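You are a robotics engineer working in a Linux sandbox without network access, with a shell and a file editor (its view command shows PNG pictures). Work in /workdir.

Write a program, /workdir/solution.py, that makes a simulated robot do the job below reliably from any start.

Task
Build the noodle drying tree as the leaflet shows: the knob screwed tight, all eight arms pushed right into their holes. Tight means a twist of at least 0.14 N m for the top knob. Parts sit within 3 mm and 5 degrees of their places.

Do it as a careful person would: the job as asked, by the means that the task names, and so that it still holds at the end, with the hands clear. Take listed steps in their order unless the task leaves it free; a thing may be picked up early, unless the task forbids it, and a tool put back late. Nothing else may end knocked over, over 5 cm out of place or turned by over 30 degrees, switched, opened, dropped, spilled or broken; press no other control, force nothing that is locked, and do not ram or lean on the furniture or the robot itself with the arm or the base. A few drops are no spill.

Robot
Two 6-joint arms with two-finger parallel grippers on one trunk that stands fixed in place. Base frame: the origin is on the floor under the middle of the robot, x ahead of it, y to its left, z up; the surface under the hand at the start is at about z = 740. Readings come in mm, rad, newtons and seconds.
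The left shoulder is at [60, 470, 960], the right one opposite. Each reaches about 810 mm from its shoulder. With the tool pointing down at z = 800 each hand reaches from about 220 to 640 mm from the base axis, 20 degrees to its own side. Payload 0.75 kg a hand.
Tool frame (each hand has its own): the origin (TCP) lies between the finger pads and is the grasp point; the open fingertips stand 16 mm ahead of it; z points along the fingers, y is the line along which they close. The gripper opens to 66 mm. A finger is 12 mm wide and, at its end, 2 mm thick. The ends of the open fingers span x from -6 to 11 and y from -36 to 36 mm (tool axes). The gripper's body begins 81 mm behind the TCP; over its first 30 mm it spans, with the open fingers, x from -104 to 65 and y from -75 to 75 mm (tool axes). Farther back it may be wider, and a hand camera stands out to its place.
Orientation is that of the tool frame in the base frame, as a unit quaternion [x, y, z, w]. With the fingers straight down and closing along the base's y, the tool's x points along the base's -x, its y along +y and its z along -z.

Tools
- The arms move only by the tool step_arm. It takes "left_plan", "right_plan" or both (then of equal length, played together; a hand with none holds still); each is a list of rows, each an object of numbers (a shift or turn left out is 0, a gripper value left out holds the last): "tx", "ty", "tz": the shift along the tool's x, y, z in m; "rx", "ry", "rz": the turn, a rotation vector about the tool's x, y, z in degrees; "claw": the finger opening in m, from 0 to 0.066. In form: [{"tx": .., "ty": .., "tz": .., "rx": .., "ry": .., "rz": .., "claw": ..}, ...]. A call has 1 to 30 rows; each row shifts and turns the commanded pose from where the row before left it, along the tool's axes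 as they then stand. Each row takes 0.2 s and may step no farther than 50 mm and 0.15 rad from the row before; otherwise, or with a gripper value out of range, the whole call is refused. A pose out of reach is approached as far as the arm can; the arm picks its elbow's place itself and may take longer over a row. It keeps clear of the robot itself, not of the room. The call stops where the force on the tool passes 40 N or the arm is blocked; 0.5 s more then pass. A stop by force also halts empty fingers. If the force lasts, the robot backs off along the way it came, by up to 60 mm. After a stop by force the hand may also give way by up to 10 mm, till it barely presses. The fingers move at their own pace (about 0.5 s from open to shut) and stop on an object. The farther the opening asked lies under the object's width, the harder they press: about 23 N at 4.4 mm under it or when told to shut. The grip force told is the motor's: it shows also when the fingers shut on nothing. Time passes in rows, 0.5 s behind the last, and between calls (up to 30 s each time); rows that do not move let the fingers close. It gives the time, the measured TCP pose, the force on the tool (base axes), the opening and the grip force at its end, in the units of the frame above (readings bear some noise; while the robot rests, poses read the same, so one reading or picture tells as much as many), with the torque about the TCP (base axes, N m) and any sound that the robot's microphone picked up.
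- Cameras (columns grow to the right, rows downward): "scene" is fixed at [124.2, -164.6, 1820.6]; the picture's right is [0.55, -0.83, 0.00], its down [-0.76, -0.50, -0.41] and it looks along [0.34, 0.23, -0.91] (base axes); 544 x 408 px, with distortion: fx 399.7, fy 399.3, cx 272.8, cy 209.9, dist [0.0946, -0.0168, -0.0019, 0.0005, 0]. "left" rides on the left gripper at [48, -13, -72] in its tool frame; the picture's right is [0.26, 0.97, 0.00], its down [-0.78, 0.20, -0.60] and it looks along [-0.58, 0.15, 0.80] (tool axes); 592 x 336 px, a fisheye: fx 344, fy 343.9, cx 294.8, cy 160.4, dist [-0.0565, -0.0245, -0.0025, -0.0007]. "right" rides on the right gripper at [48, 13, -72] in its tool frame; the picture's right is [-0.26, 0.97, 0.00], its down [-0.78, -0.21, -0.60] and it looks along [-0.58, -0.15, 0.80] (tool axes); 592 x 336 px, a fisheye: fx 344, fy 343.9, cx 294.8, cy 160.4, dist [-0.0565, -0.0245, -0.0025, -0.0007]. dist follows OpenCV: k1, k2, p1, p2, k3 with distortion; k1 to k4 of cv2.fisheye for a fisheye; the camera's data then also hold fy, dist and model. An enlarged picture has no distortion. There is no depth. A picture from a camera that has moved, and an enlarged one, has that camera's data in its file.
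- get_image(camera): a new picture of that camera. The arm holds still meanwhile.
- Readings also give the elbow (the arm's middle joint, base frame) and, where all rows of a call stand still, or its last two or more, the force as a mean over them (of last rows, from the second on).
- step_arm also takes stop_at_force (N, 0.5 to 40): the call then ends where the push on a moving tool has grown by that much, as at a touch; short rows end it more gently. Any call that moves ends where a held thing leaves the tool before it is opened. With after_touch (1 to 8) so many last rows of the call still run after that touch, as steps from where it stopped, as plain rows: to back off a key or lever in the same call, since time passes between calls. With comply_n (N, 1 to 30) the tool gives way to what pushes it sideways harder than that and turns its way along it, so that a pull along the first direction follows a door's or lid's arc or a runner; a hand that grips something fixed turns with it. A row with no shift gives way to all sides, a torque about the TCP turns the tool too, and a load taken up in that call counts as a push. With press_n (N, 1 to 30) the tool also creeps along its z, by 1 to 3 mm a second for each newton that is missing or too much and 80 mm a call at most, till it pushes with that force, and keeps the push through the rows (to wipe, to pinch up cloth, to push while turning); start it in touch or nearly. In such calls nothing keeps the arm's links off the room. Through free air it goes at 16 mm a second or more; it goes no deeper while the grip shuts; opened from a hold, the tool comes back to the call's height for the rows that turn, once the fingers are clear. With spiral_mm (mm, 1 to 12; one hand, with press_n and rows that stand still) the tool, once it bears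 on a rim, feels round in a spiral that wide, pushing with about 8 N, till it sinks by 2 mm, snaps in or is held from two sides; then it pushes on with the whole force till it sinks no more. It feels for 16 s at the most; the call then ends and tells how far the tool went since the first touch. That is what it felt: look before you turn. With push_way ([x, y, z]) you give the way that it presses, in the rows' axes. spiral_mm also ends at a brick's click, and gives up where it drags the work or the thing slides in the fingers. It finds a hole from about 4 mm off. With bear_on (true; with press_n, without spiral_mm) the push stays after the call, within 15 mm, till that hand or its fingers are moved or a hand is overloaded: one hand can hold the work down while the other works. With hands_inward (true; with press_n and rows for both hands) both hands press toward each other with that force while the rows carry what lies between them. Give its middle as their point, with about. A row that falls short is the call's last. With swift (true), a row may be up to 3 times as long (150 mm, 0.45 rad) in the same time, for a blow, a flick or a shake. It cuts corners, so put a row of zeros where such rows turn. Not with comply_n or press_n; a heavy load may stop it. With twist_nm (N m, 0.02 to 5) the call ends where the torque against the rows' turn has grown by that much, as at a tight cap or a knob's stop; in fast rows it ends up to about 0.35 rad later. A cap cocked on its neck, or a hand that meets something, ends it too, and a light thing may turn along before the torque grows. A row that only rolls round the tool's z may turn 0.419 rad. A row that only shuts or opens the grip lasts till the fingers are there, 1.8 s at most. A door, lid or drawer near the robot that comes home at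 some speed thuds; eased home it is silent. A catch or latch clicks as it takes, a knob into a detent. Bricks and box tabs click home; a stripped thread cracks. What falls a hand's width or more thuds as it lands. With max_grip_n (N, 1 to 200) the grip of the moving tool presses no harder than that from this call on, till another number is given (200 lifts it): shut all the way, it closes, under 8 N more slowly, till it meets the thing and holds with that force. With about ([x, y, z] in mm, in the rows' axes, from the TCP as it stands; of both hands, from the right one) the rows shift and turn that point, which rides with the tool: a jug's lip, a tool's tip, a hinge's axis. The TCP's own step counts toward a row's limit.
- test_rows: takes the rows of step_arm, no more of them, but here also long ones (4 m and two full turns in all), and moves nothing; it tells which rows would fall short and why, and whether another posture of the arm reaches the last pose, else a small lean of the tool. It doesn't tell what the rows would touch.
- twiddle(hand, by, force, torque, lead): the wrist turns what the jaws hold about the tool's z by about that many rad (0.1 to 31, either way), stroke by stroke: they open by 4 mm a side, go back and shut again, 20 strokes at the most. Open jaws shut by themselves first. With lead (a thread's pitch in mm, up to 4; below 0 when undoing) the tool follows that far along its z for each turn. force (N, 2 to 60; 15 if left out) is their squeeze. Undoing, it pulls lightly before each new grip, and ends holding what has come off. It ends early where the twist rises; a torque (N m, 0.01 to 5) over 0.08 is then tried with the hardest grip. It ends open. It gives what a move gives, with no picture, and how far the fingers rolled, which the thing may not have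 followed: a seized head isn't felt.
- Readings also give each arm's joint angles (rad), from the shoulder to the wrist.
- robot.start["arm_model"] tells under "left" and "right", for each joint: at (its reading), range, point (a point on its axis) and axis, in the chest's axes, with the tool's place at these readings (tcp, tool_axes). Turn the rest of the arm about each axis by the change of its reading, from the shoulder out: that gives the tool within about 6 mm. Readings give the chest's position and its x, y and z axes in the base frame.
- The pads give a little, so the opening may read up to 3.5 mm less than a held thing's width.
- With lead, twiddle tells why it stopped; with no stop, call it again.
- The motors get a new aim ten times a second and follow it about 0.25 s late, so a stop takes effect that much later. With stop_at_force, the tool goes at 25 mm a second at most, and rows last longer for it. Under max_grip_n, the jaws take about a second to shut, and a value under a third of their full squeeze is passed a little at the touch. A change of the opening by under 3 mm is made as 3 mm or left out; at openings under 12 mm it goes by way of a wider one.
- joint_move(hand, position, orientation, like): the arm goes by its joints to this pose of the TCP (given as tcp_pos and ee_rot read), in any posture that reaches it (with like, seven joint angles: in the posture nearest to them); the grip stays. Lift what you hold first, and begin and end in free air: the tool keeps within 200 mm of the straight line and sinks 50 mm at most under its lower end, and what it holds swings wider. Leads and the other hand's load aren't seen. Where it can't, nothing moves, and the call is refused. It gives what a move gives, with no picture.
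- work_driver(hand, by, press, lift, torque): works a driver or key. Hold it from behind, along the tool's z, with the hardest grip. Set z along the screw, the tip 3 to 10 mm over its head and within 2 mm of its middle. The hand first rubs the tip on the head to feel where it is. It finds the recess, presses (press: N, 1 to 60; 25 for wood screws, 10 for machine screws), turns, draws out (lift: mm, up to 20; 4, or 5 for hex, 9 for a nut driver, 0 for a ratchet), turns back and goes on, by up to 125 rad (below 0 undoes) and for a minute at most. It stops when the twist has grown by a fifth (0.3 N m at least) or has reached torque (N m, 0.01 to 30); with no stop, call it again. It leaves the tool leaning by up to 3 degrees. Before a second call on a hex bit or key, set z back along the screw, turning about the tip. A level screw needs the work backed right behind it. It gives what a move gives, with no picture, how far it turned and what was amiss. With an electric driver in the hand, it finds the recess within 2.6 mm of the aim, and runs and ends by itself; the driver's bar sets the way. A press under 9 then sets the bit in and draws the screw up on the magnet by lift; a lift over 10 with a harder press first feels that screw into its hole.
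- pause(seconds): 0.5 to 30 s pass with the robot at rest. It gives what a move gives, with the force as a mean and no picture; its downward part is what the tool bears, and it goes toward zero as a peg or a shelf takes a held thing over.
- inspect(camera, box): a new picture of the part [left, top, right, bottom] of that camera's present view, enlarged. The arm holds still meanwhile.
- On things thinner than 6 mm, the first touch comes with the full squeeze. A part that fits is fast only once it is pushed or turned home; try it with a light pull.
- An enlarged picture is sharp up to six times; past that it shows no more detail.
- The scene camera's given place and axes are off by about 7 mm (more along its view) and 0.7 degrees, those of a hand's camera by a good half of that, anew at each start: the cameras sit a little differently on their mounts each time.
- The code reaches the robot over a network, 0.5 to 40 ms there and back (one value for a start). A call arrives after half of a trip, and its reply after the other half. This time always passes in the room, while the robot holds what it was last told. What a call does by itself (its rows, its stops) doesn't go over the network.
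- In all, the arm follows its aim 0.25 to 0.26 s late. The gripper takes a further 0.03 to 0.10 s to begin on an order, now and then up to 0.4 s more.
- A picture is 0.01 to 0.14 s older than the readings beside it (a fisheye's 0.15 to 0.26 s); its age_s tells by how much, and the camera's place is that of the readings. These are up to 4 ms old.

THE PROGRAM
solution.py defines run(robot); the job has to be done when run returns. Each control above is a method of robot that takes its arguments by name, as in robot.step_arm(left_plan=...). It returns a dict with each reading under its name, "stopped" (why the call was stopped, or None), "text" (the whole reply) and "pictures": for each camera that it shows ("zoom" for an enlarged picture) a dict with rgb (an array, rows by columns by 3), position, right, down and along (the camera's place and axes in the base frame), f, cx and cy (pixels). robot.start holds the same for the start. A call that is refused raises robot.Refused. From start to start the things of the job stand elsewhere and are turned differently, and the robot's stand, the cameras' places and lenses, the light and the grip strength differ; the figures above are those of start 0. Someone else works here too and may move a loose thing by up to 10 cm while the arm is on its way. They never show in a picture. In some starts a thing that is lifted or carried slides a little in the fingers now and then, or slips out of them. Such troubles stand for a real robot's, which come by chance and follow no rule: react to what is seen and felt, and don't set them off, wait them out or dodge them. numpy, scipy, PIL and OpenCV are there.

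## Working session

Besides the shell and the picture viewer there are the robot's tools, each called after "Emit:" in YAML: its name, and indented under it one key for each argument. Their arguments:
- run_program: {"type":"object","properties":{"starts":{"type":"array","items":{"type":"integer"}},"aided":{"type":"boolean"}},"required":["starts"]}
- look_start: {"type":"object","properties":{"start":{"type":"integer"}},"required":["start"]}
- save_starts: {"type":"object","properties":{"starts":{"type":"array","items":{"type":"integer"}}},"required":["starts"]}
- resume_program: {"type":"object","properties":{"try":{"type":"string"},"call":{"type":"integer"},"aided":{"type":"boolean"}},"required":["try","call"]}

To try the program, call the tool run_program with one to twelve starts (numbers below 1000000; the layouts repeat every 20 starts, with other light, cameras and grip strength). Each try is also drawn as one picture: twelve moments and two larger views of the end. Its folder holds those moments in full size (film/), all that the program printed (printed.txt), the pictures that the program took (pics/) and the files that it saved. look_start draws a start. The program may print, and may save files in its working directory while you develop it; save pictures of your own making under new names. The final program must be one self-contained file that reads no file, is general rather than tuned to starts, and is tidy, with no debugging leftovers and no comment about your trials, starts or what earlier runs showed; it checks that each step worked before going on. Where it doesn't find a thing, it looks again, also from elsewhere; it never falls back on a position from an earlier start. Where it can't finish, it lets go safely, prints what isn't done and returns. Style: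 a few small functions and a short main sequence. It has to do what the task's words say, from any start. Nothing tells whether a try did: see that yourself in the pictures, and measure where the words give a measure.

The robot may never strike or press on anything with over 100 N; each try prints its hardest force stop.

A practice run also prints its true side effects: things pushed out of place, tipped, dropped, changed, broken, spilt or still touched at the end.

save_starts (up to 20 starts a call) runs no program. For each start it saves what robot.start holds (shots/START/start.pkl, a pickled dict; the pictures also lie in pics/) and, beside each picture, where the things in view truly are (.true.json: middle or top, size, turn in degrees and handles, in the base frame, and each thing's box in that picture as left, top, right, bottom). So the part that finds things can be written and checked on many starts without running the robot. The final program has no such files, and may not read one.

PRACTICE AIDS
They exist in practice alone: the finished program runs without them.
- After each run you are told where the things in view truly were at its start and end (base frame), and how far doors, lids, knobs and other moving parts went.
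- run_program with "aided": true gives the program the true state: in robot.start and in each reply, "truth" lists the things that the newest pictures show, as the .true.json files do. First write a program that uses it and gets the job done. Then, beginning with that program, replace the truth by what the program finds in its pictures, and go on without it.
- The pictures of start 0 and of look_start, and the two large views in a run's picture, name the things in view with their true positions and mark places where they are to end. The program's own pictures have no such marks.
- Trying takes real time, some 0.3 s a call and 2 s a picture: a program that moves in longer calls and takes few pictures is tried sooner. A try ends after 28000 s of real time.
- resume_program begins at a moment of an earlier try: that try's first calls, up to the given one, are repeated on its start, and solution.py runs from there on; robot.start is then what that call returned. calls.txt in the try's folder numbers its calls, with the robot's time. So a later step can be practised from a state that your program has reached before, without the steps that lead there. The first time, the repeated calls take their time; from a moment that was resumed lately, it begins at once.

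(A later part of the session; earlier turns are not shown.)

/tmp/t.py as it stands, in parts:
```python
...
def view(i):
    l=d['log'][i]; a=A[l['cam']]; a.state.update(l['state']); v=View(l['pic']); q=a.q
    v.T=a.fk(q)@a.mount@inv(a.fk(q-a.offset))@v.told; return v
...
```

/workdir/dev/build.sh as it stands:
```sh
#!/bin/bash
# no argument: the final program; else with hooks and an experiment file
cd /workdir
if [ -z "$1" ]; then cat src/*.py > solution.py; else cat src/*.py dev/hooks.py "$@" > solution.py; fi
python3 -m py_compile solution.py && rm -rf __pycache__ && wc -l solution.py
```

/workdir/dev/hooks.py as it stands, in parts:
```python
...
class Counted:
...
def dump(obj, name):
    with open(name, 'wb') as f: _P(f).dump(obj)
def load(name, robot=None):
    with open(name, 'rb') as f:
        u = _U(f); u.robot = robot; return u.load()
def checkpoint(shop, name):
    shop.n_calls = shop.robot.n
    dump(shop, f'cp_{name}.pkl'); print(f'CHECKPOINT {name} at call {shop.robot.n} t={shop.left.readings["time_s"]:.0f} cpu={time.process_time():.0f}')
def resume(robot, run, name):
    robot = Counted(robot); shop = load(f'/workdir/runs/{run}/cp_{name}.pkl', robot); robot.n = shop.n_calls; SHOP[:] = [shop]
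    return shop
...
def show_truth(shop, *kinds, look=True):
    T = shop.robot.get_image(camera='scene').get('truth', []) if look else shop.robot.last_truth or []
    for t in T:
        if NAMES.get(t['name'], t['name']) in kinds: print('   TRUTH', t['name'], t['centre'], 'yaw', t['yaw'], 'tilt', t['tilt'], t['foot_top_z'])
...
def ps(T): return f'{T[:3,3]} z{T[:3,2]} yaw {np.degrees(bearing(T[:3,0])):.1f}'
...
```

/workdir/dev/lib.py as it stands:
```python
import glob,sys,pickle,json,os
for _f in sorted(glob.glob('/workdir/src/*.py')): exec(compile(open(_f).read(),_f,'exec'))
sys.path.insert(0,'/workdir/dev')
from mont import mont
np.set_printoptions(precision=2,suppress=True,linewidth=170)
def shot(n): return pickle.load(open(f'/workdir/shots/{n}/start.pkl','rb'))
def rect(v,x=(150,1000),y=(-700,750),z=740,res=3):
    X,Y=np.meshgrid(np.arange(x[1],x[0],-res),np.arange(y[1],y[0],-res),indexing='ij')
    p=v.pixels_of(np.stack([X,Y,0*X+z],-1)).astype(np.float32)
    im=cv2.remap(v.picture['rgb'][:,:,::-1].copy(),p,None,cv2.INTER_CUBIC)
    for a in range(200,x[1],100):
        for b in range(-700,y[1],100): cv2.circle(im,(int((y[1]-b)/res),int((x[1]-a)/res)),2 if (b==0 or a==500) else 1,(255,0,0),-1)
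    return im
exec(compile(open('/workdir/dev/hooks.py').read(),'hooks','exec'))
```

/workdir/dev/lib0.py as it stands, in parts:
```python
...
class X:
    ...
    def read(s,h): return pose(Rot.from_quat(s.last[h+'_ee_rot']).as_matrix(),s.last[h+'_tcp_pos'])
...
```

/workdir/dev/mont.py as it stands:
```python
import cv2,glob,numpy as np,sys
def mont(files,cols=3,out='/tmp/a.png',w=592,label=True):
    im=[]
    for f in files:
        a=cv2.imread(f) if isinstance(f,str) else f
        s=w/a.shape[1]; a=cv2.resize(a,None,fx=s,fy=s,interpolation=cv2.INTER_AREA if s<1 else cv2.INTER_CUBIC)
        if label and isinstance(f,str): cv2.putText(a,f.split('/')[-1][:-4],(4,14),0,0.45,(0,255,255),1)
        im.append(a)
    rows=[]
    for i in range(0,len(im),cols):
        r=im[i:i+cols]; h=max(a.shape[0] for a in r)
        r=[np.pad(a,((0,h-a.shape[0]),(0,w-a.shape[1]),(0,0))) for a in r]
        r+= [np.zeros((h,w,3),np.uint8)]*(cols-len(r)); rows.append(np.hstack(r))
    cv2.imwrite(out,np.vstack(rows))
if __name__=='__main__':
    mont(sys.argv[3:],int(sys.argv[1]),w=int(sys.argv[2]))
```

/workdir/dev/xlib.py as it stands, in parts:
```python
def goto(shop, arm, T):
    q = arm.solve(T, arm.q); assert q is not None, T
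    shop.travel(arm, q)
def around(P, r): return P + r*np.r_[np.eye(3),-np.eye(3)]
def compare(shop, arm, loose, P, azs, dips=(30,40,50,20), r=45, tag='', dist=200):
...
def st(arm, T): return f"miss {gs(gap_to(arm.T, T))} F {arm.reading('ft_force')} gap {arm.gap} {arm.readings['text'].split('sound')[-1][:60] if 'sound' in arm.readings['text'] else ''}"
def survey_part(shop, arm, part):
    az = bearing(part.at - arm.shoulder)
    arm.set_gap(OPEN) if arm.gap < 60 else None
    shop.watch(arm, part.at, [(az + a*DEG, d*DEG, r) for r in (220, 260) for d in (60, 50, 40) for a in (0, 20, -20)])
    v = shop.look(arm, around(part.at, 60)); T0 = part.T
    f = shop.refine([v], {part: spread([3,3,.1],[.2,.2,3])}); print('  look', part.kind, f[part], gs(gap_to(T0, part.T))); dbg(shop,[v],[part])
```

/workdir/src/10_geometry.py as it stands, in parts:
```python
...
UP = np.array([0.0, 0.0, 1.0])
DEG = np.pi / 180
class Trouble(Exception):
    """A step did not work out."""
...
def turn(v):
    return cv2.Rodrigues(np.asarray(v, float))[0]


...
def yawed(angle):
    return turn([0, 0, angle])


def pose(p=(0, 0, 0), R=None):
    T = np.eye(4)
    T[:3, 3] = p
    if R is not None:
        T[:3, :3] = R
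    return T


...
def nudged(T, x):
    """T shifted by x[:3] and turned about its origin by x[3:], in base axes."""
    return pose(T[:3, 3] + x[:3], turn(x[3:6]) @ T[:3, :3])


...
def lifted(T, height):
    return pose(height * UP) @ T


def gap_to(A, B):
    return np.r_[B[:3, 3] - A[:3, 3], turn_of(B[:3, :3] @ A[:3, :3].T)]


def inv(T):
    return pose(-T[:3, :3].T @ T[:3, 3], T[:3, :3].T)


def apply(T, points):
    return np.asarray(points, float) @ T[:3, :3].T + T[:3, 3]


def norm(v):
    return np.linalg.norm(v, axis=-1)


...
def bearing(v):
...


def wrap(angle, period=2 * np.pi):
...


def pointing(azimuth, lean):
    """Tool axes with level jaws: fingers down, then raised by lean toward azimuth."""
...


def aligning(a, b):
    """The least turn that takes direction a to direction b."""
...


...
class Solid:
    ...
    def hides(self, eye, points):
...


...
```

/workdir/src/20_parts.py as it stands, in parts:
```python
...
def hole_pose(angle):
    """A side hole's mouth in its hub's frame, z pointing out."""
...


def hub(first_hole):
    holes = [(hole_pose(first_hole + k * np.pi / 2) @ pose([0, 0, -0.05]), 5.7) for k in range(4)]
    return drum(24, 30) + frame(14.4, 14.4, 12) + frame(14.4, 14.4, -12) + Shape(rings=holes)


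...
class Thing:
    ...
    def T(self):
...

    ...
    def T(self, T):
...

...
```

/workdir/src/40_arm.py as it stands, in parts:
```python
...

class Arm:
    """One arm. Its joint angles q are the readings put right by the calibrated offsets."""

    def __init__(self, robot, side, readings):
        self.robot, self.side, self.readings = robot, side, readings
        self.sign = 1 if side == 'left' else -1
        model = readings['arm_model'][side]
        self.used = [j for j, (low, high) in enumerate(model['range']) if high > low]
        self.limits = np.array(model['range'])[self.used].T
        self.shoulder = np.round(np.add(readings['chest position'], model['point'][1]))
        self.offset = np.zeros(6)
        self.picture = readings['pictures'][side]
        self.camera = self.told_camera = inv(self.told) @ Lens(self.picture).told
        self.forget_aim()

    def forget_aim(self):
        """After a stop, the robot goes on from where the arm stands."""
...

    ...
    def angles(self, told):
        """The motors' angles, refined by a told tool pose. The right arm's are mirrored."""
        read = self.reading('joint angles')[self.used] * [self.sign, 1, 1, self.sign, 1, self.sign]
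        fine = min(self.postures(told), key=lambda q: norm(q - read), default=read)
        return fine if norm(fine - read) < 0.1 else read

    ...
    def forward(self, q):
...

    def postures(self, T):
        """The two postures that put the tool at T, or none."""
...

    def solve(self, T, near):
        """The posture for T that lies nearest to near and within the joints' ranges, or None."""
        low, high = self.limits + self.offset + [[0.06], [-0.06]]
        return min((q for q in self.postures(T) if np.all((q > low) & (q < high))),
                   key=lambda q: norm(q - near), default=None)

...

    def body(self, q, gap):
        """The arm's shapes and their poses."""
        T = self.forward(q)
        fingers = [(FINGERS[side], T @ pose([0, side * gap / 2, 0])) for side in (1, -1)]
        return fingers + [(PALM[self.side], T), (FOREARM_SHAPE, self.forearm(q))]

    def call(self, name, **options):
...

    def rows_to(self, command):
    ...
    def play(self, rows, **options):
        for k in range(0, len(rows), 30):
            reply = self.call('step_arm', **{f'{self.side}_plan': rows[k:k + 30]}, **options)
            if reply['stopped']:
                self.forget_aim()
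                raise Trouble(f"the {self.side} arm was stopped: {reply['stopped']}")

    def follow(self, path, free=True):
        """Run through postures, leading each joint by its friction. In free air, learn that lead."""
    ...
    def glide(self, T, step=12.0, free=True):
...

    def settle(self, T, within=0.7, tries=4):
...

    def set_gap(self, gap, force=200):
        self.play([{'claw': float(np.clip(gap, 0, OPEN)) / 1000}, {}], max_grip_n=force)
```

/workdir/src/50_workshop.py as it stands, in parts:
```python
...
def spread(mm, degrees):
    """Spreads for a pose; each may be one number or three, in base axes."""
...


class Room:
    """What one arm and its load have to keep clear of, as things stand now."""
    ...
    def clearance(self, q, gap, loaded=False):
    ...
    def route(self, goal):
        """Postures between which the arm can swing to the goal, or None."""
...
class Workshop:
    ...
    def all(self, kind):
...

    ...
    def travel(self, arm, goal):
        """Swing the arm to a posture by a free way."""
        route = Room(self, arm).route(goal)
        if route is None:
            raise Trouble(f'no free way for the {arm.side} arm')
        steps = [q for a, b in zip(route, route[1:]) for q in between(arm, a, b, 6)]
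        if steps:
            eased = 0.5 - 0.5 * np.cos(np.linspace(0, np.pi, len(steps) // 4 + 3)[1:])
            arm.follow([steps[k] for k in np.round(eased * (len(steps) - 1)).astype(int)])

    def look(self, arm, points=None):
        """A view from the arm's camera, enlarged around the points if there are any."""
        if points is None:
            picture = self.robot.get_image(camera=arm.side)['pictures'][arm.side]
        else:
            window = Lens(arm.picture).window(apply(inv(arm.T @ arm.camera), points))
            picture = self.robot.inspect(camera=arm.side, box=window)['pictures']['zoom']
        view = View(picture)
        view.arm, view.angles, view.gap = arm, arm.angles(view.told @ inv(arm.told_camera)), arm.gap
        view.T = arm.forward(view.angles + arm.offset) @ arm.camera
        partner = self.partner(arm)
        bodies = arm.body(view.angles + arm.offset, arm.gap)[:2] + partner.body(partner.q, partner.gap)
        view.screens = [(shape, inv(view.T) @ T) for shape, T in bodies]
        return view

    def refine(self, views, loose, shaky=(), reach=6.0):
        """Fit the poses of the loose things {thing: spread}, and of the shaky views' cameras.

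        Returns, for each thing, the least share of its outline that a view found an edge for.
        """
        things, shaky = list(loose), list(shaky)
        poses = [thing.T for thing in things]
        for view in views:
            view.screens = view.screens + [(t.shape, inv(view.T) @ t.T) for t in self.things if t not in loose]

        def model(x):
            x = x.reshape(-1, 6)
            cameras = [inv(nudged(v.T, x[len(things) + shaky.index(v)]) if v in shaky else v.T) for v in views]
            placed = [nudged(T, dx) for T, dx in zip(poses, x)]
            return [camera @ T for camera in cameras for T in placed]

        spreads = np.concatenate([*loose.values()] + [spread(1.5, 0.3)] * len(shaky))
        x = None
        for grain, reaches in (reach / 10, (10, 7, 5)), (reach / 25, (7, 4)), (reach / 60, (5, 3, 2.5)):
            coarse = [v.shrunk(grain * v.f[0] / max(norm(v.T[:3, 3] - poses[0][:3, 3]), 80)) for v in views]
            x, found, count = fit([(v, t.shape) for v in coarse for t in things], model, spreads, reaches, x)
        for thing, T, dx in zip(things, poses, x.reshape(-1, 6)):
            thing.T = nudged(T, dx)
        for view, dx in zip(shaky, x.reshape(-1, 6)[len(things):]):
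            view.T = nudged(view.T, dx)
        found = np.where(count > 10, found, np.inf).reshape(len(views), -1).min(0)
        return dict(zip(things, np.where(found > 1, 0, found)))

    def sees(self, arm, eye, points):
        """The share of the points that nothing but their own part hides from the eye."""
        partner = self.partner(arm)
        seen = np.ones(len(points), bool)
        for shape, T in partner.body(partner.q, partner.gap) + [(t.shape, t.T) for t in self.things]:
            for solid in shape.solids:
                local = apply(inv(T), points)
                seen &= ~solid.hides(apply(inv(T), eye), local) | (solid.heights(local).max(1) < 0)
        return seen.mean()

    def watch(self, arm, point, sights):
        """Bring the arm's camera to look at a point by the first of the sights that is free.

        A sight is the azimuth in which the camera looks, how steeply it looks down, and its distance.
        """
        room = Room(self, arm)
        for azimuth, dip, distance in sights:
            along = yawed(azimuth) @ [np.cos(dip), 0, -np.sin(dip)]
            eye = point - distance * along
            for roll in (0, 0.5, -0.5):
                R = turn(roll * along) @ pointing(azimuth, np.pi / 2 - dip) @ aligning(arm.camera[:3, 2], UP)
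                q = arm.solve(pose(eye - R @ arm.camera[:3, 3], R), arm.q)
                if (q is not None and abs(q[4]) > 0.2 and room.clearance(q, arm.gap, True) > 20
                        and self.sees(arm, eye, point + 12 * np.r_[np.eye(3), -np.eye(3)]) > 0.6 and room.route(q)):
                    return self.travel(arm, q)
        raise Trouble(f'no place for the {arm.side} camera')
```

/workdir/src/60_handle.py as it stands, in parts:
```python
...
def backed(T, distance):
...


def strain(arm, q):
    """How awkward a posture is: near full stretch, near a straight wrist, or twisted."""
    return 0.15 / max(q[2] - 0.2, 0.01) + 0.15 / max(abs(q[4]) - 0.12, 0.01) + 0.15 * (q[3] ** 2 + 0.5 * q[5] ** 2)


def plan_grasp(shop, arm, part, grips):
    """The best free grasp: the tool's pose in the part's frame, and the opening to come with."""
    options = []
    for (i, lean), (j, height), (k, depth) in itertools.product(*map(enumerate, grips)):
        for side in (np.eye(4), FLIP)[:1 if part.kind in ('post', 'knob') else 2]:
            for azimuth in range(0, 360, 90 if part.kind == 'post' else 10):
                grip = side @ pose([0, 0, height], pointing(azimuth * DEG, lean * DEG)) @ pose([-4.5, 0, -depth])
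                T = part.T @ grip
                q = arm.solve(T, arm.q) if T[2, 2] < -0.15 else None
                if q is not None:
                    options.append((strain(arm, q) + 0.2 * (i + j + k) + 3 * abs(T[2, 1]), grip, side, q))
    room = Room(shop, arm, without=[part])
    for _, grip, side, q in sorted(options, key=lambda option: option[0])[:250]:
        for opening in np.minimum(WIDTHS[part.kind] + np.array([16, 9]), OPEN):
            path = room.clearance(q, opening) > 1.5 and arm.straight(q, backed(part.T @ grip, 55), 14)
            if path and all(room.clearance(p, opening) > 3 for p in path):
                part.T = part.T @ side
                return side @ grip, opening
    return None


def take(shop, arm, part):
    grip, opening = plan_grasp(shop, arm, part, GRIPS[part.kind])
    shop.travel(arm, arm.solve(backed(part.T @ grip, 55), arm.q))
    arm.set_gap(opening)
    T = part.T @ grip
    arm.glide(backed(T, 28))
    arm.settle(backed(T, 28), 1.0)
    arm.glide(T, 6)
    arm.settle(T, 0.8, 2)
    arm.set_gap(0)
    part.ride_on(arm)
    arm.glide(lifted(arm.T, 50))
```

View /tmp/a.png

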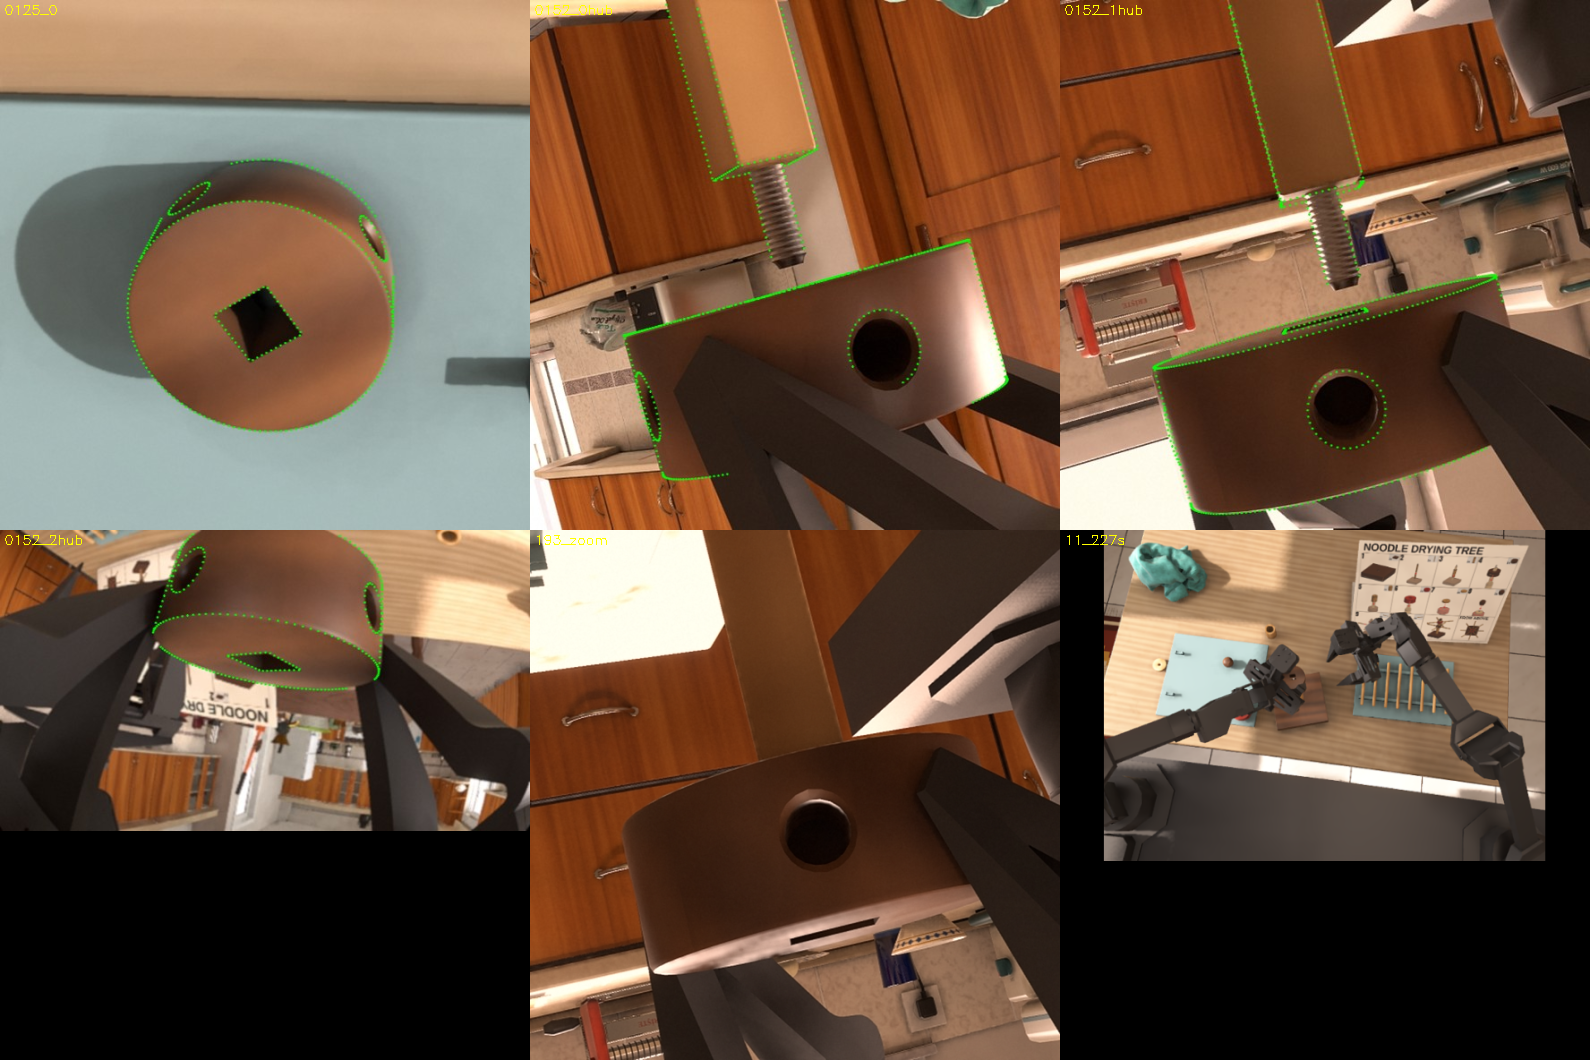

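```bash
cd /workdir; python3 - <<'E'
p='/workdir/src/40_arm.py'; s=open(p).read()
s=s.replace("""    def set_gap(self""","""    def relax(self):
        \"\"\"Aim between the leads, where friction holds the arm still.\"\"\"
        self.play(self.rows_to(self.q - self.offset + self.lead.mean(0)))

    def set_gap(self""")
open(p,'w').write(s)
p='/workdir/src/50_workshop.py'; s=open(p).read()
s=s.replace("""        partner = self.partner(arm)
        bodies =""","""        view.poses = {thing: thing.T @ inv(thing.place) for thing in self.things}
        partner = self.partner(arm)
        bodies =""")
s=s.replace("""        poses = [thing.T for thing in things]
""","""        poses = [thing.T for thing in things]
        then = [[view.poses[t] @ t.place if isinstance(t.carrier, Arm) else t.T for t in things] for view in views]
""")
s=s.replace("""            placed = [nudged(T, dx) for T, dx in zip(poses, x)]
            return [camera @ T for camera in cameras for T in placed]
""","""            return [camera @ nudged(T, dx) for camera, placed in zip(cameras, then) for T, dx in zip(placed, x)]
""")
open(p,'w').write(s)
p='/workdir/src/20_parts.py'; s=open(p).read()
s=s.replace("""    holes = [(hole_pose(first_hole + k * np.pi / 2) @ pose([0, 0, -0.05]), 5.7) for k in range(4)]
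""","""    holes = [(hole_pose(first_hole + k * np.pi / 2) @ pose([0, 0, z]), r) for k in range(4) for z, r in [(-0.05, 5.7)]]
""")
open(p,'w').write(s)
E
cat > dev/x4.py <<'E'
def run(robot):
    shop = resume(robot, '011_start4', 'sleeve'); L, R = shop.left, shop.right
    post, base = shop['post'], shop['base']
    post.T = pose([396,96,862.5], yawed(-72*DEG))
    top = post.at + [0,0,104]
    def at(t, h, d=(0,0,0)): return pose(post.at + [0,0,98.5+h] + d, yawed(yaw)) @ inv(t.place)
    s = shop['dark hub']; survey_part(shop, L, s)
    take(shop, L, s); print(L.gap, ps(s.place))
    az = bearing(L.T[:3,2]) - bearing(s.T[:3,0]); want = -60*DEG - az
    yaw = want + wrap(bearing(post.T[:3,0]) - want, np.pi/2)
    goto(shop, L, at(s, 12+40)); L.glide(at(s, 12+22)); L.settle(at(s,12+22)); L.relax()
    shop.watch(R, top+[0,0,14], [(a*DEG, d*DEG, 200) for d in (-25,-15) for a in (90,70,110)]); shop.look(R, around(top+[0,0,14], 30))
    compare(shop, L, {s: spread(3,3), post: spread([2,2,.5],[.3,.3,2])}, top+[0,0,10], (45*DEG, 115*DEG), dips=(25,20,15), tag='hub')
    yaw += wrap(bearing(post.T[:3,0]) - yaw, np.pi/2)
    shop.yaw = yaw
    checkpoint(shop, 'hub')
    for d in ((1.2,0,0), (0,1.2,0), (-.6,0,0), (0,-.6,0), (0,0,0)):
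        L.glide(at(s, 12+2.5, d), 6); L.settle(at(s, 12+2.5, d), 0.3, 5); print(d, st(L, at(s, 12+2.5, d)))
        for h in (0,-2,-4,-7):
            L.glide(at(s, 12+h, d), 2, free=False); print('   ', h, st(L, at(s, 12+h, d)))
        show_truth(shop, 'post', 'dark hub')
        L.glide(lifted(L.T, 9), 3, free=False)
E
dev/build.sh dev/xlib.py dev/x4.py
```

```text
976 solution.py
```

Emit:
resume_program:
  try: "011_start4"
  call: 122
  aided: true

```text
start 4: the program crashed; ended at 186 s after 12 calls; force stops 0; side effects: hw tree hub0 is still touched; picture: runs/013_start4/film.png
truly, at the start (base frame, mm): weighted tree base middle [475.0, 81.0, 756.0], turned -72.0 degrees; square post middle [438.0, 475.0, 765.0], turned -90.0 degrees; long sleeve middle [534.0, 373.0, 798.0], turned 19.0 degrees; dark hub middle [347.0, 398.0, 760.0], turned -56.0 degrees; short sleeve middle [603.0, 213.0, 760.0], turned -155.0 degrees; red hub middle [347.0, 259.0, 760.0], turned -84.0 degrees; thick washer middle [457.0, 528.0, 744.0], turned 23.0 degrees; dowel arm middle [478.0, -88.0, 762.0], turned 1.0 degrees; dowel arm middle [479.0, -123.0, 762.0], turned 1.0 degrees; dowel arm middle [479.0, -158.0, 762.0], turned 1.0 degrees; dowel arm middle [480.0, -193.0, 762.0], turned 1.0 degrees; dowel arm middle [481.0, -228.0, 762.0], turned 1.0 degrees; dowel arm middle [481.0, -263.0, 762.0], turned 1.0 degrees; dowel arm middle [482.0, -298.0, 762.0], turned 1.0 degrees; dowel arm middle [482.0, -333.0, 762.0], turned 1.0 degrees; top knob middle [487.0, 323.0, 762.0], turned -6.0 degrees
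truly, at the end (base frame, mm): weighted tree base middle [396.0, 96.0, 756.0], turned -72.0 degrees; square post middle [396.0, 95.0, 862.0], turned -162.0 degrees; long sleeve middle [396.0, 96.0, 822.0], turned -22.0 degrees; dark hub middle [400.0, 316.0, 867.0], turned -63.0 degrees; short sleeve middle [603.0, 213.0, 760.0], turned -155.0 degrees; red hub middle [347.0, 259.0, 760.0], turned -84.0 degrees; thick washer middle [457.0, 528.0, 744.0], turned 23.0 degrees; dowel arm middle [478.0, -88.0, 762.0], turned 1.0 degrees; dowel arm middle [479.0, -123.0, 762.0], turned 1.0 degrees; dowel arm middle [479.0, -158.0, 762.0], turned 1.0 degrees; dowel arm middle [480.0, -193.0, 762.0], turned 1.0 degrees; dowel arm middle [481.0, -228.0, 762.0], turned 1.0 degrees; dowel arm middle [481.0, -263.0, 762.0], turned 1.0 degrees; dowel arm middle [482.0, -298.0, 762.0], turned 1.0 degrees; dowel arm middle [482.0, -333.0, 762.0], turned 1.0 degrees; top knob middle [487.0, 323.0, 762.0], turned -6.0 degrees
  look dark hub 0.6813503834364544 [-0.42  3.29 -0.54] [0.49 0.95 0.77]
57.7 [14.7  -1.51  6.62] z[-0.69 -0.   -0.73] yaw -130.5
Traceback (most recent call last):
  File "solution.py", line 965, in run
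    goto(shop, L, at(s, 12+40)); L.glide(at(s, 12+22)); L.settle(at(s,12+22)); L.relax()
                                 ~~~~~~~^^^^^^^^^^^^^^
  File "solution.py", line 609, in glide
    raise Trouble(f'out of reach for the {self.side} arm')
<run_path>.Trouble: out of reach for the left arm
```

```bash
cd /workdir; tail -14 runs/013_start4/calls.txt | cut -c1-250; python3 - <<'E'
import pickle,numpy as np
np.set_printoptions(precision=2,suppress=True,linewidth=170)
for r in ('012','013'):
  print(r)
  for s,c,q,F,M in pickle.load(open(f'/workdir/runs/{r}_start4/flog.pkl','rb'))[:11]: print(s,q,np.degrees(c-q),F)
E
```

```text
121 161.5 s step_arm
122 161.6 s get_image
123 162.5 s step_arm
124 168.0 s step_arm
125 168.0 s inspect
126 173.8 s step_arm
127 174.8 s step_arm
128 176.1 s step_arm
129 177.8 s step_arm
130 178.8 s step_arm
131 179.7 s step_arm
132 180.9 s step_arm
133 182.6 s step_arm
134 185.7 s step_arm
012
left [ 0.76  0.22  2.3   2.72  0.38 -2.87] [-0.35 -1.96  0.16 -0.86 -0.17  0.84] [ 5.3 -6.5 -6.1]
left [ 0.13 -0.16  2.41  0.17  1.01 -0.27] [-0.58 -0.97  0.07 -0.08  0.26 -0.21] [10.6 -3.1 -3.6]
left [ 0.2   0.07  2.9  -0.07 -0.54 -0.01] [-0.37 -0.33  0.13 -0.71  0.61  0.44] [ 4.5 -0.1  8.1]
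left [ 0.2   0.07  2.9  -0.08 -0.53 -0.01] [-0.18 -0.28  0.13 -0.23  0.48  0.13] [3.8 0.8 8.2]
left [ 0.22  0.23  2.83 -0.05 -0.62 -0.02] [-0.89 -0.21 -0.37 -1.25  0.26  0.29] [-4.4  2.2  7.4]
left [ 0.21  0.21  2.83 -0.06 -0.61 -0.01] [-0.84 -1.04  0.53 -0.57 -0.51  0.11] [  5.4  -3.4 -12.9]
left [ 0.21  0.22  2.83 -0.06 -0.63 -0.01] [-0.73 -0.06  0.43 -0.79  0.07  0.25] [ 4.8 -3.   7.1]
left [ 0.2   0.23  2.84 -0.07 -0.62 -0.01] [-0.35 -0.22  0.29 -0.16  0.69  0.11] [ 2.9 -1.5  3. ]
left [ 0.21  0.21  2.83 -0.07 -0.62 -0.01] [-0.4  -1.09 -0.18 -0.32 -0.41  0.05] [ -4.    2.8 -12.5]
left [ 0.21  0.36  2.76 -0.05 -0.69 -0.02] [-0.32  0.18 -0.54 -0.53 -0.08  0.22] [-4.1  2.8  8.3]
left [ 0.21  0.37  2.76 -0.05 -0.69 -0.02] [-0.34 -0.12 -0.42 -0.68  0.51  0.32] [-4.7  1.7  7.3]
013
left [ 0.76  0.22  2.3   2.72  0.38 -2.87] [-0.35 -1.96  0.16 -0.86 -0.17  0.84] [ 5.3 -6.5 -6.1]
left [ 0.13 -0.16  2.41  0.18  1.01 -0.27] [-0.4  -0.93  0.02 -0.2   0.25 -0.07] [ 9.6 -1.6 -3.9]
left [ 0.2   0.07  2.9  -0.08 -0.52 -0.  ] [-0.08 -0.12  0.31  0.67  0.11 -0.59] [ 3.9 -2.3  8.1]
left [ 0.2   0.07  2.9  -0.08 -0.52 -0.  ] [-0.06 -0.19  0.25  0.67  0.23 -0.57] [ 3.6 -0.9  8.6]
left [ 0.21  0.22  2.83 -0.05 -0.62 -0.03] [-0.29  0.02 -0.37  0.06 -0.03 -0.03] [-4.1  3.1  8.6]
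left [ 0.22  0.36  2.76 -0.04 -0.68 -0.02] [-0.49  0.28 -0.51 -0.21 -0.24 -0.04] [-4.1  2.9  9.7]
left [ 0.22  0.37  2.76 -0.03 -0.68 -0.03] [-0.72  0.04 -0.22 -0.47 -0.37  0.23] [-4.7 -0.5  9.1]
left [ 0.21  0.35  2.76 -0.04 -0.68 -0.02] [-0.46 -1.3   0.6  -0.1  -0.65 -0.01] [  4.7  -3.1 -12.9]
left [ 0.21  0.35  2.76 -0.04 -0.7  -0.02] [-0.37 -1.27  0.35 -0.18  0.3   0.08] [ 5.6 -0.1  0.5]
left [ 0.21  0.04  2.78 -0.06 -0.42 -0.  ] [-0.36 -1.33 -0.73 -0.68  0.66  0.73] [ -0.5  -0.5 -11.5]
left [ 0.43 -0.01  2.46  0.04 -0.01 -0.04] [ 28.56   7.11 -41.42 -28.5   37.14  39.53] [ -1.1  -0.6 -10.2]
```

```bash
cd /workdir; cat > dev/x5.py <<'E'
def run(robot):
    print(robot.start['text'][:900]); print([k for k in robot.start])
E
dev/build.sh dev/xlib.py dev/x5.py
```

```text
956 solution.py
```

Emit:
resume_program:
  try: "013_start4"
  call: 134
  aided: true

```text
start 4: the program ran to its end; ended at 186 s after 0 calls; force stops 0; side effects: hw tree hub0 is still touched; picture: runs/014_start4/film.png
truly, at the start (base frame, mm): weighted tree base middle [475.0, 81.0, 756.0], turned -72.0 degrees; square post middle [438.0, 475.0, 765.0], turned -90.0 degrees; long sleeve middle [534.0, 373.0, 798.0], turned 19.0 degrees; dark hub middle [347.0, 398.0, 760.0], turned -56.0 degrees; short sleeve middle [603.0, 213.0, 760.0], turned -155.0 degrees; red hub middle [347.0, 259.0, 760.0], turned -84.0 degrees; thick washer middle [457.0, 528.0, 744.0], turned 23.0 degrees; dowel arm middle [478.0, -88.0, 762.0], turned 1.0 degrees; dowel arm middle [479.0, -123.0, 762.0], turned 1.0 degrees; dowel arm middle [479.0, -158.0, 762.0], turned 1.0 degrees; dowel arm middle [480.0, -193.0, 762.0], turned 1.0 degrees; dowel arm middle [481.0, -228.0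, 762.0], turned 1.0 degrees; dowel arm middle [481.0, -263.0, 762.0], turned 1.0 degrees; dowel arm middle [482.0, -298.0, 762.0], turned 1.0 degrees; dowel arm middle [482.0, -333.0, 762.0], turned 1.0 degrees; top knob middle [487.0, 323.0, 762.0], turned -6.0 degrees
truly, at the end (base frame, mm): weighted tree base middle [396.0, 96.0, 756.0], turned -72.0 degrees; square post middle [396.0, 95.0, 862.0], turned -162.0 degrees; long sleeve middle [396.0, 96.0, 822.0], turned -22.0 degrees; dark hub middle [400.0, 316.0, 867.0], turned -63.0 degrees; short sleeve middle [603.0, 213.0, 760.0], turned -155.0 degrees; red hub middle [347.0, 259.0, 760.0], turned -84.0 degrees; thick washer middle [457.0, 528.0, 744.0], turned 23.0 degrees; dowel arm middle [478.0, -88.0, 762.0], turned 1.0 degrees; dowel arm middle [479.0, -123.0, 762.0], turned 1.0 degrees; dowel arm middle [479.0, -158.0, 762.0], turned 1.0 degrees; dowel arm middle [480.0, -193.0, 762.0], turned 1.0 degrees; dowel arm middle [481.0, -228.0, 762.0], turned 1.0 degrees; dowel arm middle [481.0, -263.0, 762.0], turned 1.0 degrees; dowel arm middle [482.0, -298.0, 762.0], turned 1.0 degrees; dowel arm middle [482.0, -333.0, 762.0], turned 1.0 degrees; top knob middle [487.0, 323.0, 762.0], turned -6.0 degrees
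time_s: 185.7
left_tcp_pos: [403.9, 314.3, 878.6]
left_ee_rot: [0.197, 0.917, -0.073, 0.338]
left_ft_force: [-0.7, -0.5, -9.2]
left_moment: [-0.12, -0.25, 0.01]
left_finger_gap: 57.7
left_grip_force: 33.1
left_joint angles: [0.426, -0.014, 0.0, 2.459, 0.045, -0.009, -0.045]
left_elbow: [110.0, 447.0, 1261.1]
left hand out of reach, approached as far as the arm can: row 10 (row 10: the arm can't take that pose from this posture; short by 20.0 mm and 0.017 rad)
right_tcp_pos: [444.4, 6.2, 995.6]
right_ee_rot: [0.919, -0.283, -0.157, -0.224]
right_ft_force: [-3.9, -2.8, -0.3]
right_moment: [0.02, -0.04, -0.02]
right_finger_gap: 66.1
right_grip_force: 0.1
right_joint angles: [0.735, 0.864, 0.0, 0.52, 0.503, 1.517, -1.777]
right_elbow: [258.3, -291.1, 1109.8]
left joints allow a turn about the tool's z of: [4.014, -5.411]
chest position: [0.1, -0.0, 959.9]
chest axes: [[1.0, 0.0, 0.0], [0.0, 
['stopped', 'text', 'time_s', 'left_tcp_pos', 'left_ee_rot', 'left_ft_force', 'left_moment', 'left_finger_gap', 'left_grip_force', 'left_joint angles', 'left_elbow', 'left hand out of reach, approached as far as the arm can', 'right_tcp_pos', 'right_ee_rot', 'right_ft_force', 'right_moment', 'right_finger_gap', 'right_grip_force', 'right_joint angles', 'right_elbow', "left joints allow a turn about the tool's z of", 'chest position', 'chest axes', 'truth', 'pictures', 'arm_model']
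```

```bash
cd /workdir; python3 - <<'E'
p='/workdir/src/40_arm.py'; s=open(p).read()
i=s.index("    def solve(self"); j=s.index("    def body(self")
s=s[:i]+'''    def solve(self, T, near=None):
        """The posture for T within the joints' ranges: the easiest one, or that nearest to near."""
        low, high = self.limits + self.offset + [[0.06], [-0.06]]
        return min((q for q in self.postures(T) if np.all((q > low) & (q < high))),
                   key=lambda q: strain(q) if near is None else norm(q - near), default=None)

    def straight(self, q, T, step):
        """The postures on a straight line from posture q to the tool pose T, or None."""
        start, path = self.forward(q), [q]
        gap = gap_to(start, T)
        count = int(max(norm(gap[:3]), 300 * norm(gap[3:])) / step) + 1
        for k in range(1, count + 1):
            path.append(self.solve(nudged(start, gap * k / count), path[-1]))
            if path[-1] is None or abs(path[-1][4]) < 0.1 or np.abs(path[-1] - path[-2]).max() > 0.25 + step / 60:
                return None
        return path[1:]

'''+s[j:]
s=s.replace('''

class Arm:''','''

def strain(q):
    """How awkward a posture is: near full stretch, near a straight wrist, or twisted."""
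    return 0.15 / max(q[2] - 0.2, 0.01) + 0.15 / max(abs(q[4]) - 0.12, 0.01) + 0.15 * (q[3] ** 2 + 0.5 * q[5] ** 2)


class Arm:''')
s=s.replace('''        self.sign = 1 if side == 'left' else -1
''','''        self.sign = 1 if side == 'left' else -1
        self.mirror = np.array([self.sign, 1, 1, self.sign, 1, self.sign])
''').replace("[self.used] * [self.sign, 1, 1, self.sign, 1, self.sign]","[self.used] * self.mirror")
s=s.replace('''            if reply['stopped']:
                self.forget_aim()
                raise Trouble(f"the {self.side} arm was stopped: {reply['stopped']}")
''','''            if reply['stopped'] or 'out of reach' in reply['text']:
                self.forget_aim()
                raise Trouble(f"the {self.side} arm fell short: {reply['stopped'] or 'out of reach'}")

    def swing(self, q):
        """Go by the joints, which also gets past a straight wrist."""
        command, like = q - self.offset + self.lead.mean(0), np.zeros(7)
        T, like[self.used] = self.forward(command), command * self.mirror
        try:
            reply = self.call('joint_move', hand=self.side, position=T[:3, 3].tolist(), like=like.tolist(),
                              orientation=Rotation.from_matrix(T[:3, :3]).as_quat().tolist())
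        except self.robot.Refused as refusal:
            raise Trouble(f'the {self.side} arm cannot swing: {refusal}')
        self.command = command
        if reply['stopped']:
            self.forget_aim()
            raise Trouble(f"the {self.side} arm fell short: {reply['stopped']}")
''')
open(p,'w').write(s)
p='/workdir/src/50_workshop.py'; s=open(p).read()
i=s.index("        if steps:\n"); j=s.index("    def look(")
s=s[:i]+'''        for straight_wrist, stretch in itertools.groupby(steps, key=lambda q: abs(q[4]) < 0.16):
            stretch = list(stretch)
            if straight_wrist:
                arm.swing(stretch[-1])
            else:
                eased = 0.5 - 0.5 * np.cos(np.linspace(0, np.pi, len(stretch) // 4 + 3)[1:])
                arm.follow([stretch[k] for k in np.round(eased * (len(stretch) - 1)).astype(int)])

'''+s[j:]
s=s.replace("q = arm.solve(pose(eye - R @ arm.camera[:3, 3], R), arm.q)","q = arm.solve(pose(eye - R @ arm.camera[:3, 3], R))")
open(p,'w').write(s)
p='/workdir/src/60_handle.py'; s=open(p).read()
i=s.index("def strain("); j=s.index("def plan_grasp")
s=s[:i]+s[j:]
s=s.replace("arm.solve(T, arm.q) if","arm.solve(T) if").replace("strain(arm, q)","strain(q)").replace("arm.solve(backed(part.T @ grip, 55), arm.q)","arm.solve(backed(part.T @ grip, 55), arm.solve(part.T @ grip))")
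open(p,'w').write(s)
E
sed -i 's/q = arm.solve(T, arm.q); assert/q = arm.solve(T); assert/' dev/xlib.py
cat >> dev/xlib.py <<'E'
_swing = Arm.swing
def _sw(self, q):
    t, q0 = self.readings['time_s'], self.q; _swing(self, q)
    print('   swing', self.side, 'dq', q - q0, 'dt %.1f' % (self.readings['time_s'] - t), 'miss', np.degrees(q - self.q))
Arm.swing = _sw
E
dev/build.sh dev/xlib.py dev/x4.py; python3 - <<'E'
exec(open('/workdir/dev/lib.py').read())
# keep the old checkpoint usable
shop=load('runs/011_start4/cp_sleeve.pkl')
class R: pass
for a in (shop.left,shop.right): a.mirror=np.array([a.sign,1,1,a.sign,1,a.sign]); a.robot=None
shop.robot=shop.left.robot=shop.right.robot=Counted.__new__(Counted)
dump(shop,'runs/011_start4/cp_sleeve.pkl')
E
```

```text
1000 solution.py
```

Emit:
resume_program:
  try: "011_start4"
  call: 122
  aided: true

```text
start 4: the program crashed; ended at 209 s after 30 calls; force stops 0; side effects: hw tree hub0 is still touched; picture: runs/015_start4/film.png
truly, at the start (base frame, mm): weighted tree base middle [475.0, 81.0, 756.0], turned -72.0 degrees; square post middle [438.0, 475.0, 765.0], turned -90.0 degrees; long sleeve middle [534.0, 373.0, 798.0], turned 19.0 degrees; dark hub middle [347.0, 398.0, 760.0], turned -56.0 degrees; short sleeve middle [603.0, 213.0, 760.0], turned -155.0 degrees; red hub middle [347.0, 259.0, 760.0], turned -84.0 degrees; thick washer middle [457.0, 528.0, 744.0], turned 23.0 degrees; dowel arm middle [478.0, -88.0, 762.0], turned 1.0 degrees; dowel arm middle [479.0, -123.0, 762.0], turned 1.0 degrees; dowel arm middle [479.0, -158.0, 762.0], turned 1.0 degrees; dowel arm middle [480.0, -193.0, 762.0], turned 1.0 degrees; dowel arm middle [481.0, -228.0, 762.0], turned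 1.0 degrees; dowel arm middle [481.0, -263.0, 762.0], turned 1.0 degrees; dowel arm middle [482.0, -298.0, 762.0], turned 1.0 degrees; dowel arm middle [482.0, -333.0, 762.0], turned 1.0 degrees; top knob middle [487.0, 323.0, 762.0], turned -6.0 degrees
truly, at the end (base frame, mm): weighted tree base middle [396.0, 96.0, 756.0], turned -72.0 degrees; square post middle [396.0, 95.0, 862.0], turned -162.0 degrees; long sleeve middle [396.0, 96.0, 822.0], turned -22.0 degrees; dark hub middle [397.0, 94.0, 995.0], turned -72.0 degrees; short sleeve middle [603.0, 213.0, 760.0], turned -155.0 degrees; red hub middle [347.0, 259.0, 760.0], turned -84.0 degrees; thick washer middle [457.0, 528.0, 744.0], turned 23.0 degrees; dowel arm middle [478.0, -88.0, 762.0], turned 1.0 degrees; dowel arm middle [479.0, -123.0, 762.0], turned 1.0 degrees; dowel arm middle [479.0, -158.0, 762.0], turned 1.0 degrees; dowel arm middle [480.0, -193.0, 762.0], turned 1.0 degrees; dowel arm middle [481.0, -228.0, 762.0], turned 1.0 degrees; dowel arm middle [481.0, -263.0, 762.0], turned 1.0 degrees; dowel arm middle [482.0, -298.0, 762.0], turned 1.0 degrees; dowel arm middle [482.0, -333.0, 762.0], turned 1.0 degrees; top knob middle [487.0, 323.0, 762.0], turned -6.0 degrees
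  look dark hub 0.6848765334041096 [-0.26  1.72 -0.52] [0.26 0.89 0.4 ]
   swing left dq [ 0.02  0.05  0.1   0.03 -0.31 -0.02] dt 1.1 miss [ 0.15  0.2   0.61 -1.67 -0.45  2.45]
58.5 [7.82 0.23 6.13] z[-0.67  0.   -0.74] yaw -132.2
   swing left dq [ 0.19  0.01 -0.31 -0.03  0.32  0.09] dt 1.0 miss [ 0.05  0.44 -0.63 -1.21  0.37  1.05]
   swing right dq [ 0.01 -0.04  0.14  0.27 -0.32 -0.35] dt 1.1 miss [ 0.2  -1.81  0.55 -0.71 -0.34  1.31]
Traceback (most recent call last):
  File "solution.py", line 991, in run
    compare(shop, L, {s: spread(3,3), post: spread([2,2,.5],[.3,.3,2])}, top+[0,0,10], (45*DEG, 115*DEG), dips=(25,20,15), tag='hub')
    ~~~~~~~^^^^^^^^^^^^^^^^^^^^^^^^^^^^^^^^^^^^^^^^^^^^^^^^^^^^^^^^^^^^^^^^^^^^^^^^^^^^^^^^^^^^^^^^^^^^^^^^^^^^^^^^^^^^^^^^^^^^^^^^^^
  File "solution.py", line 950, in compare
    shop.watch(O, P, [(az + a*DEG, d*DEG, dist) for a in (0,10,-10,20,-20) for d in dips])
    ~~~~~~~~~~^^^^^^^^^^^^^^^^^^^^^^^^^^^^^^^^^^^^^^^^^^^^^^^^^^^^^^^^^^^^^^^^^^^^^^^^^^^^
  File "solution.py", line 805, in watch
    raise Trouble(f'no place for the {arm.side} camera')
<run_path>.Trouble: no place for the right camera
```

```bash
cd /workdir; python3 dev/mont.py 3 500 $(ls runs/015_start4/pics/*zoom.png | tail -2) $(ls runs/015_start4/film/* | tail -1)
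```

```text
(no output)
```

View /tmp/a.png

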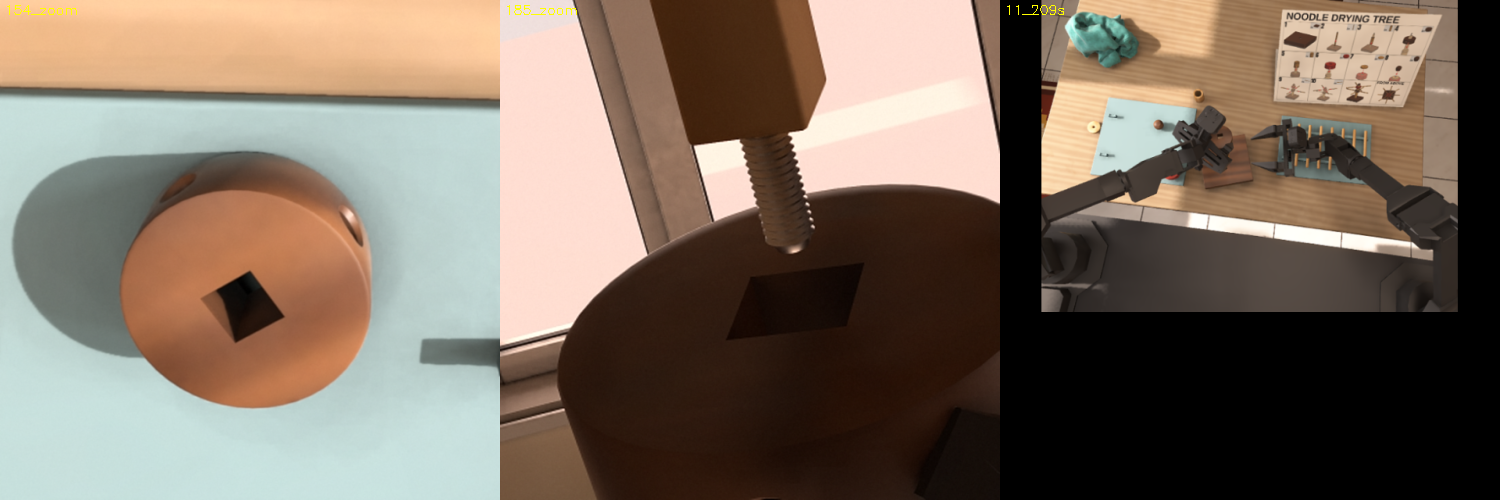

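```bash
cd /workdir; python3 - <<'E'
p='/workdir/src/50_workshop.py'; s=open(p).read()
i=s.index("    def sees(self")
s=s[:i]+'''    def watch(self, arm, point, azimuth, dip, subjects=(), distance=200):
        """Bring the arm's camera to look at a point, as nearly as it can in that azimuth and that steeply down."""
        partner, room, options = self.partner(arm), Room(self, arm), []
        for aside, steeper, farther, roll in itertools.product(range(-45, 46, 15), (0, -10, 12, 25), (0, 50, 110), (0, 30, -30)):
            way = azimuth + aside * DEG, min(dip + steeper * DEG, 88 * DEG)
            along = yawed(way[0]) @ [np.cos(way[1]), 0, -np.sin(way[1])]
            eye = point - (distance + farther) * along
            R = turn(roll * DEG * along) @ pointing(way[0], np.pi / 2 - way[1]) @ aligning(arm.camera[:3, 2], UP)
            q = arm.solve(pose(eye - R @ arm.camera[:3, 3], R))
            if q is not None:
                options.append((0.5 * strain(q) + abs(aside) / 20 + abs(steeper) / 15 + farther / 70 + abs(roll) / 80, eye, q))
        screens = partner.body(partner.q, partner.gap) + [(t.shape, t.T) for t in self.things if t not in subjects]
        for _, eye, q in sorted(options, key=lambda option: option[0])[:120]:
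            hidden = np.any([solid.hides(apply(inv(T), eye), apply(inv(T), around(point, 14)))
                             for shape, T in screens for solid in shape.solids], 0)
            if abs(q[4]) > 0.2 and hidden.mean() < 0.4 and room.clearance(q, arm.gap, True) > 20 and room.route(q):
                return self.travel(arm, q)
        raise Trouble(f'no place for the {arm.side} camera')
'''
open(p,'w').write(s)
p='/workdir/dev/xlib.py'; s=open(p).read()
s=s.replace("shop.watch(O, P, [(az + a*DEG, d*DEG, dist) for a in (0,10,-10,20,-20) for d in dips])","shop.watch(O, P, az, dips[0]*DEG, list(loose), dist)")
s=s.replace("shop.watch(arm, part.at, [(az + a*DEG, d*DEG, r) for r in (220, 260) for d in (60, 50, 40) for a in (0, 20, -20)])","shop.watch(arm, part.at, az, 60*DEG, [part, shop['parts board'], shop['dowel board']], 220)")
open(p,'w').write(s)
E
cat > dev/x4.py <<'E'
def run(robot):
    shop = resume(robot, '011_start4', 'sleeve'); L, R = shop.left, shop.right
    post, base = shop['post'], shop['base']
    post.T = pose([396,96,862.5], yawed(-72*DEG))
    top = post.at + [0,0,104]
    def at(t, h, d=(0,0,0), tilt=0, dy=0):
        v = yawed(yaw + 135*DEG) @ [1,0,0]
        return pose(apply(post.T, [0,0,98.5+h]) + d, turn(v*tilt*DEG) @ yawed(yaw+dy*DEG)) @ pose([0,0,12]) @ inv(t.place)
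    s = shop['dark hub']; survey_part(shop, L, s)
    take(shop, L, s); print(L.gap, ps(s.place))
    az = bearing(L.T[:3,2]) - bearing(s.T[:3,0]); want = -60*DEG - az
    yaw = want + wrap(bearing(post.T[:3,0]) - want, np.pi/2)
    goto(shop, L, at(s, 40)); L.glide(at(s, 22)); L.settle(at(s,22)); L.relax()
    compare(shop, L, {s: spread(3,3), post: spread([2,2,.5],[.3,.3,2])}, top+[0,0,10], (45*DEG, 115*DEG), dips=(20,), tag='hub')
    yaw += wrap(bearing(post.T[:3,0]) - yaw, np.pi/2)
    shop.yaw = yaw
    checkpoint(shop, 'hub')
    for d in ((1.2,0,0), (0,-.7,0), (0,0,0)):
        L.glide(at(s, 2.5, d), 6); L.settle(at(s, 2.5, d), 0.3, 5); print(d, st(L, at(s, 2.5, d)))
        for h in (-2,-6):
            L.glide(at(s, h, d), 1.5, free=False); print('   ', h, st(L, at(s, h, d)))
        show_truth(shop, 'post', 'dark hub')
        L.glide(lifted(L.T, 9), 3, free=False)
    u = yawed(yaw + 45*DEG) @ [1,0,0]
    for d, dy in (((0,0,0),0), ((1,0,0),0), ((-1,0,0),0), ((0,1,0),2), ((0,-1,0),-2)):
        d = np.array(d)
        T = at(s, 3, d+2.2*u, 9, dy); L.glide(T, 6); L.settle(T, 0.4, 3); print('tilted', d, dy, st(L, T))
        for h, k, tilt in (-1, 2.2, 9), (-3, -3, 9), (-5, 0, 4), (-9, 0, 0):
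            T = at(s, h, d+k*u, tilt, dy); L.glide(T, 1.5 if tilt==9 else 4, free=False); print('   ', h, st(L, T))
        show_truth(shop, 'post', 'dark hub')
        L.glide(lifted(L.T, 12), 3, free=False)
        show_truth(shop, 'post')
E
dev/build.sh dev/xlib.py dev/x4.py
```

```text
1002 solution.py
```

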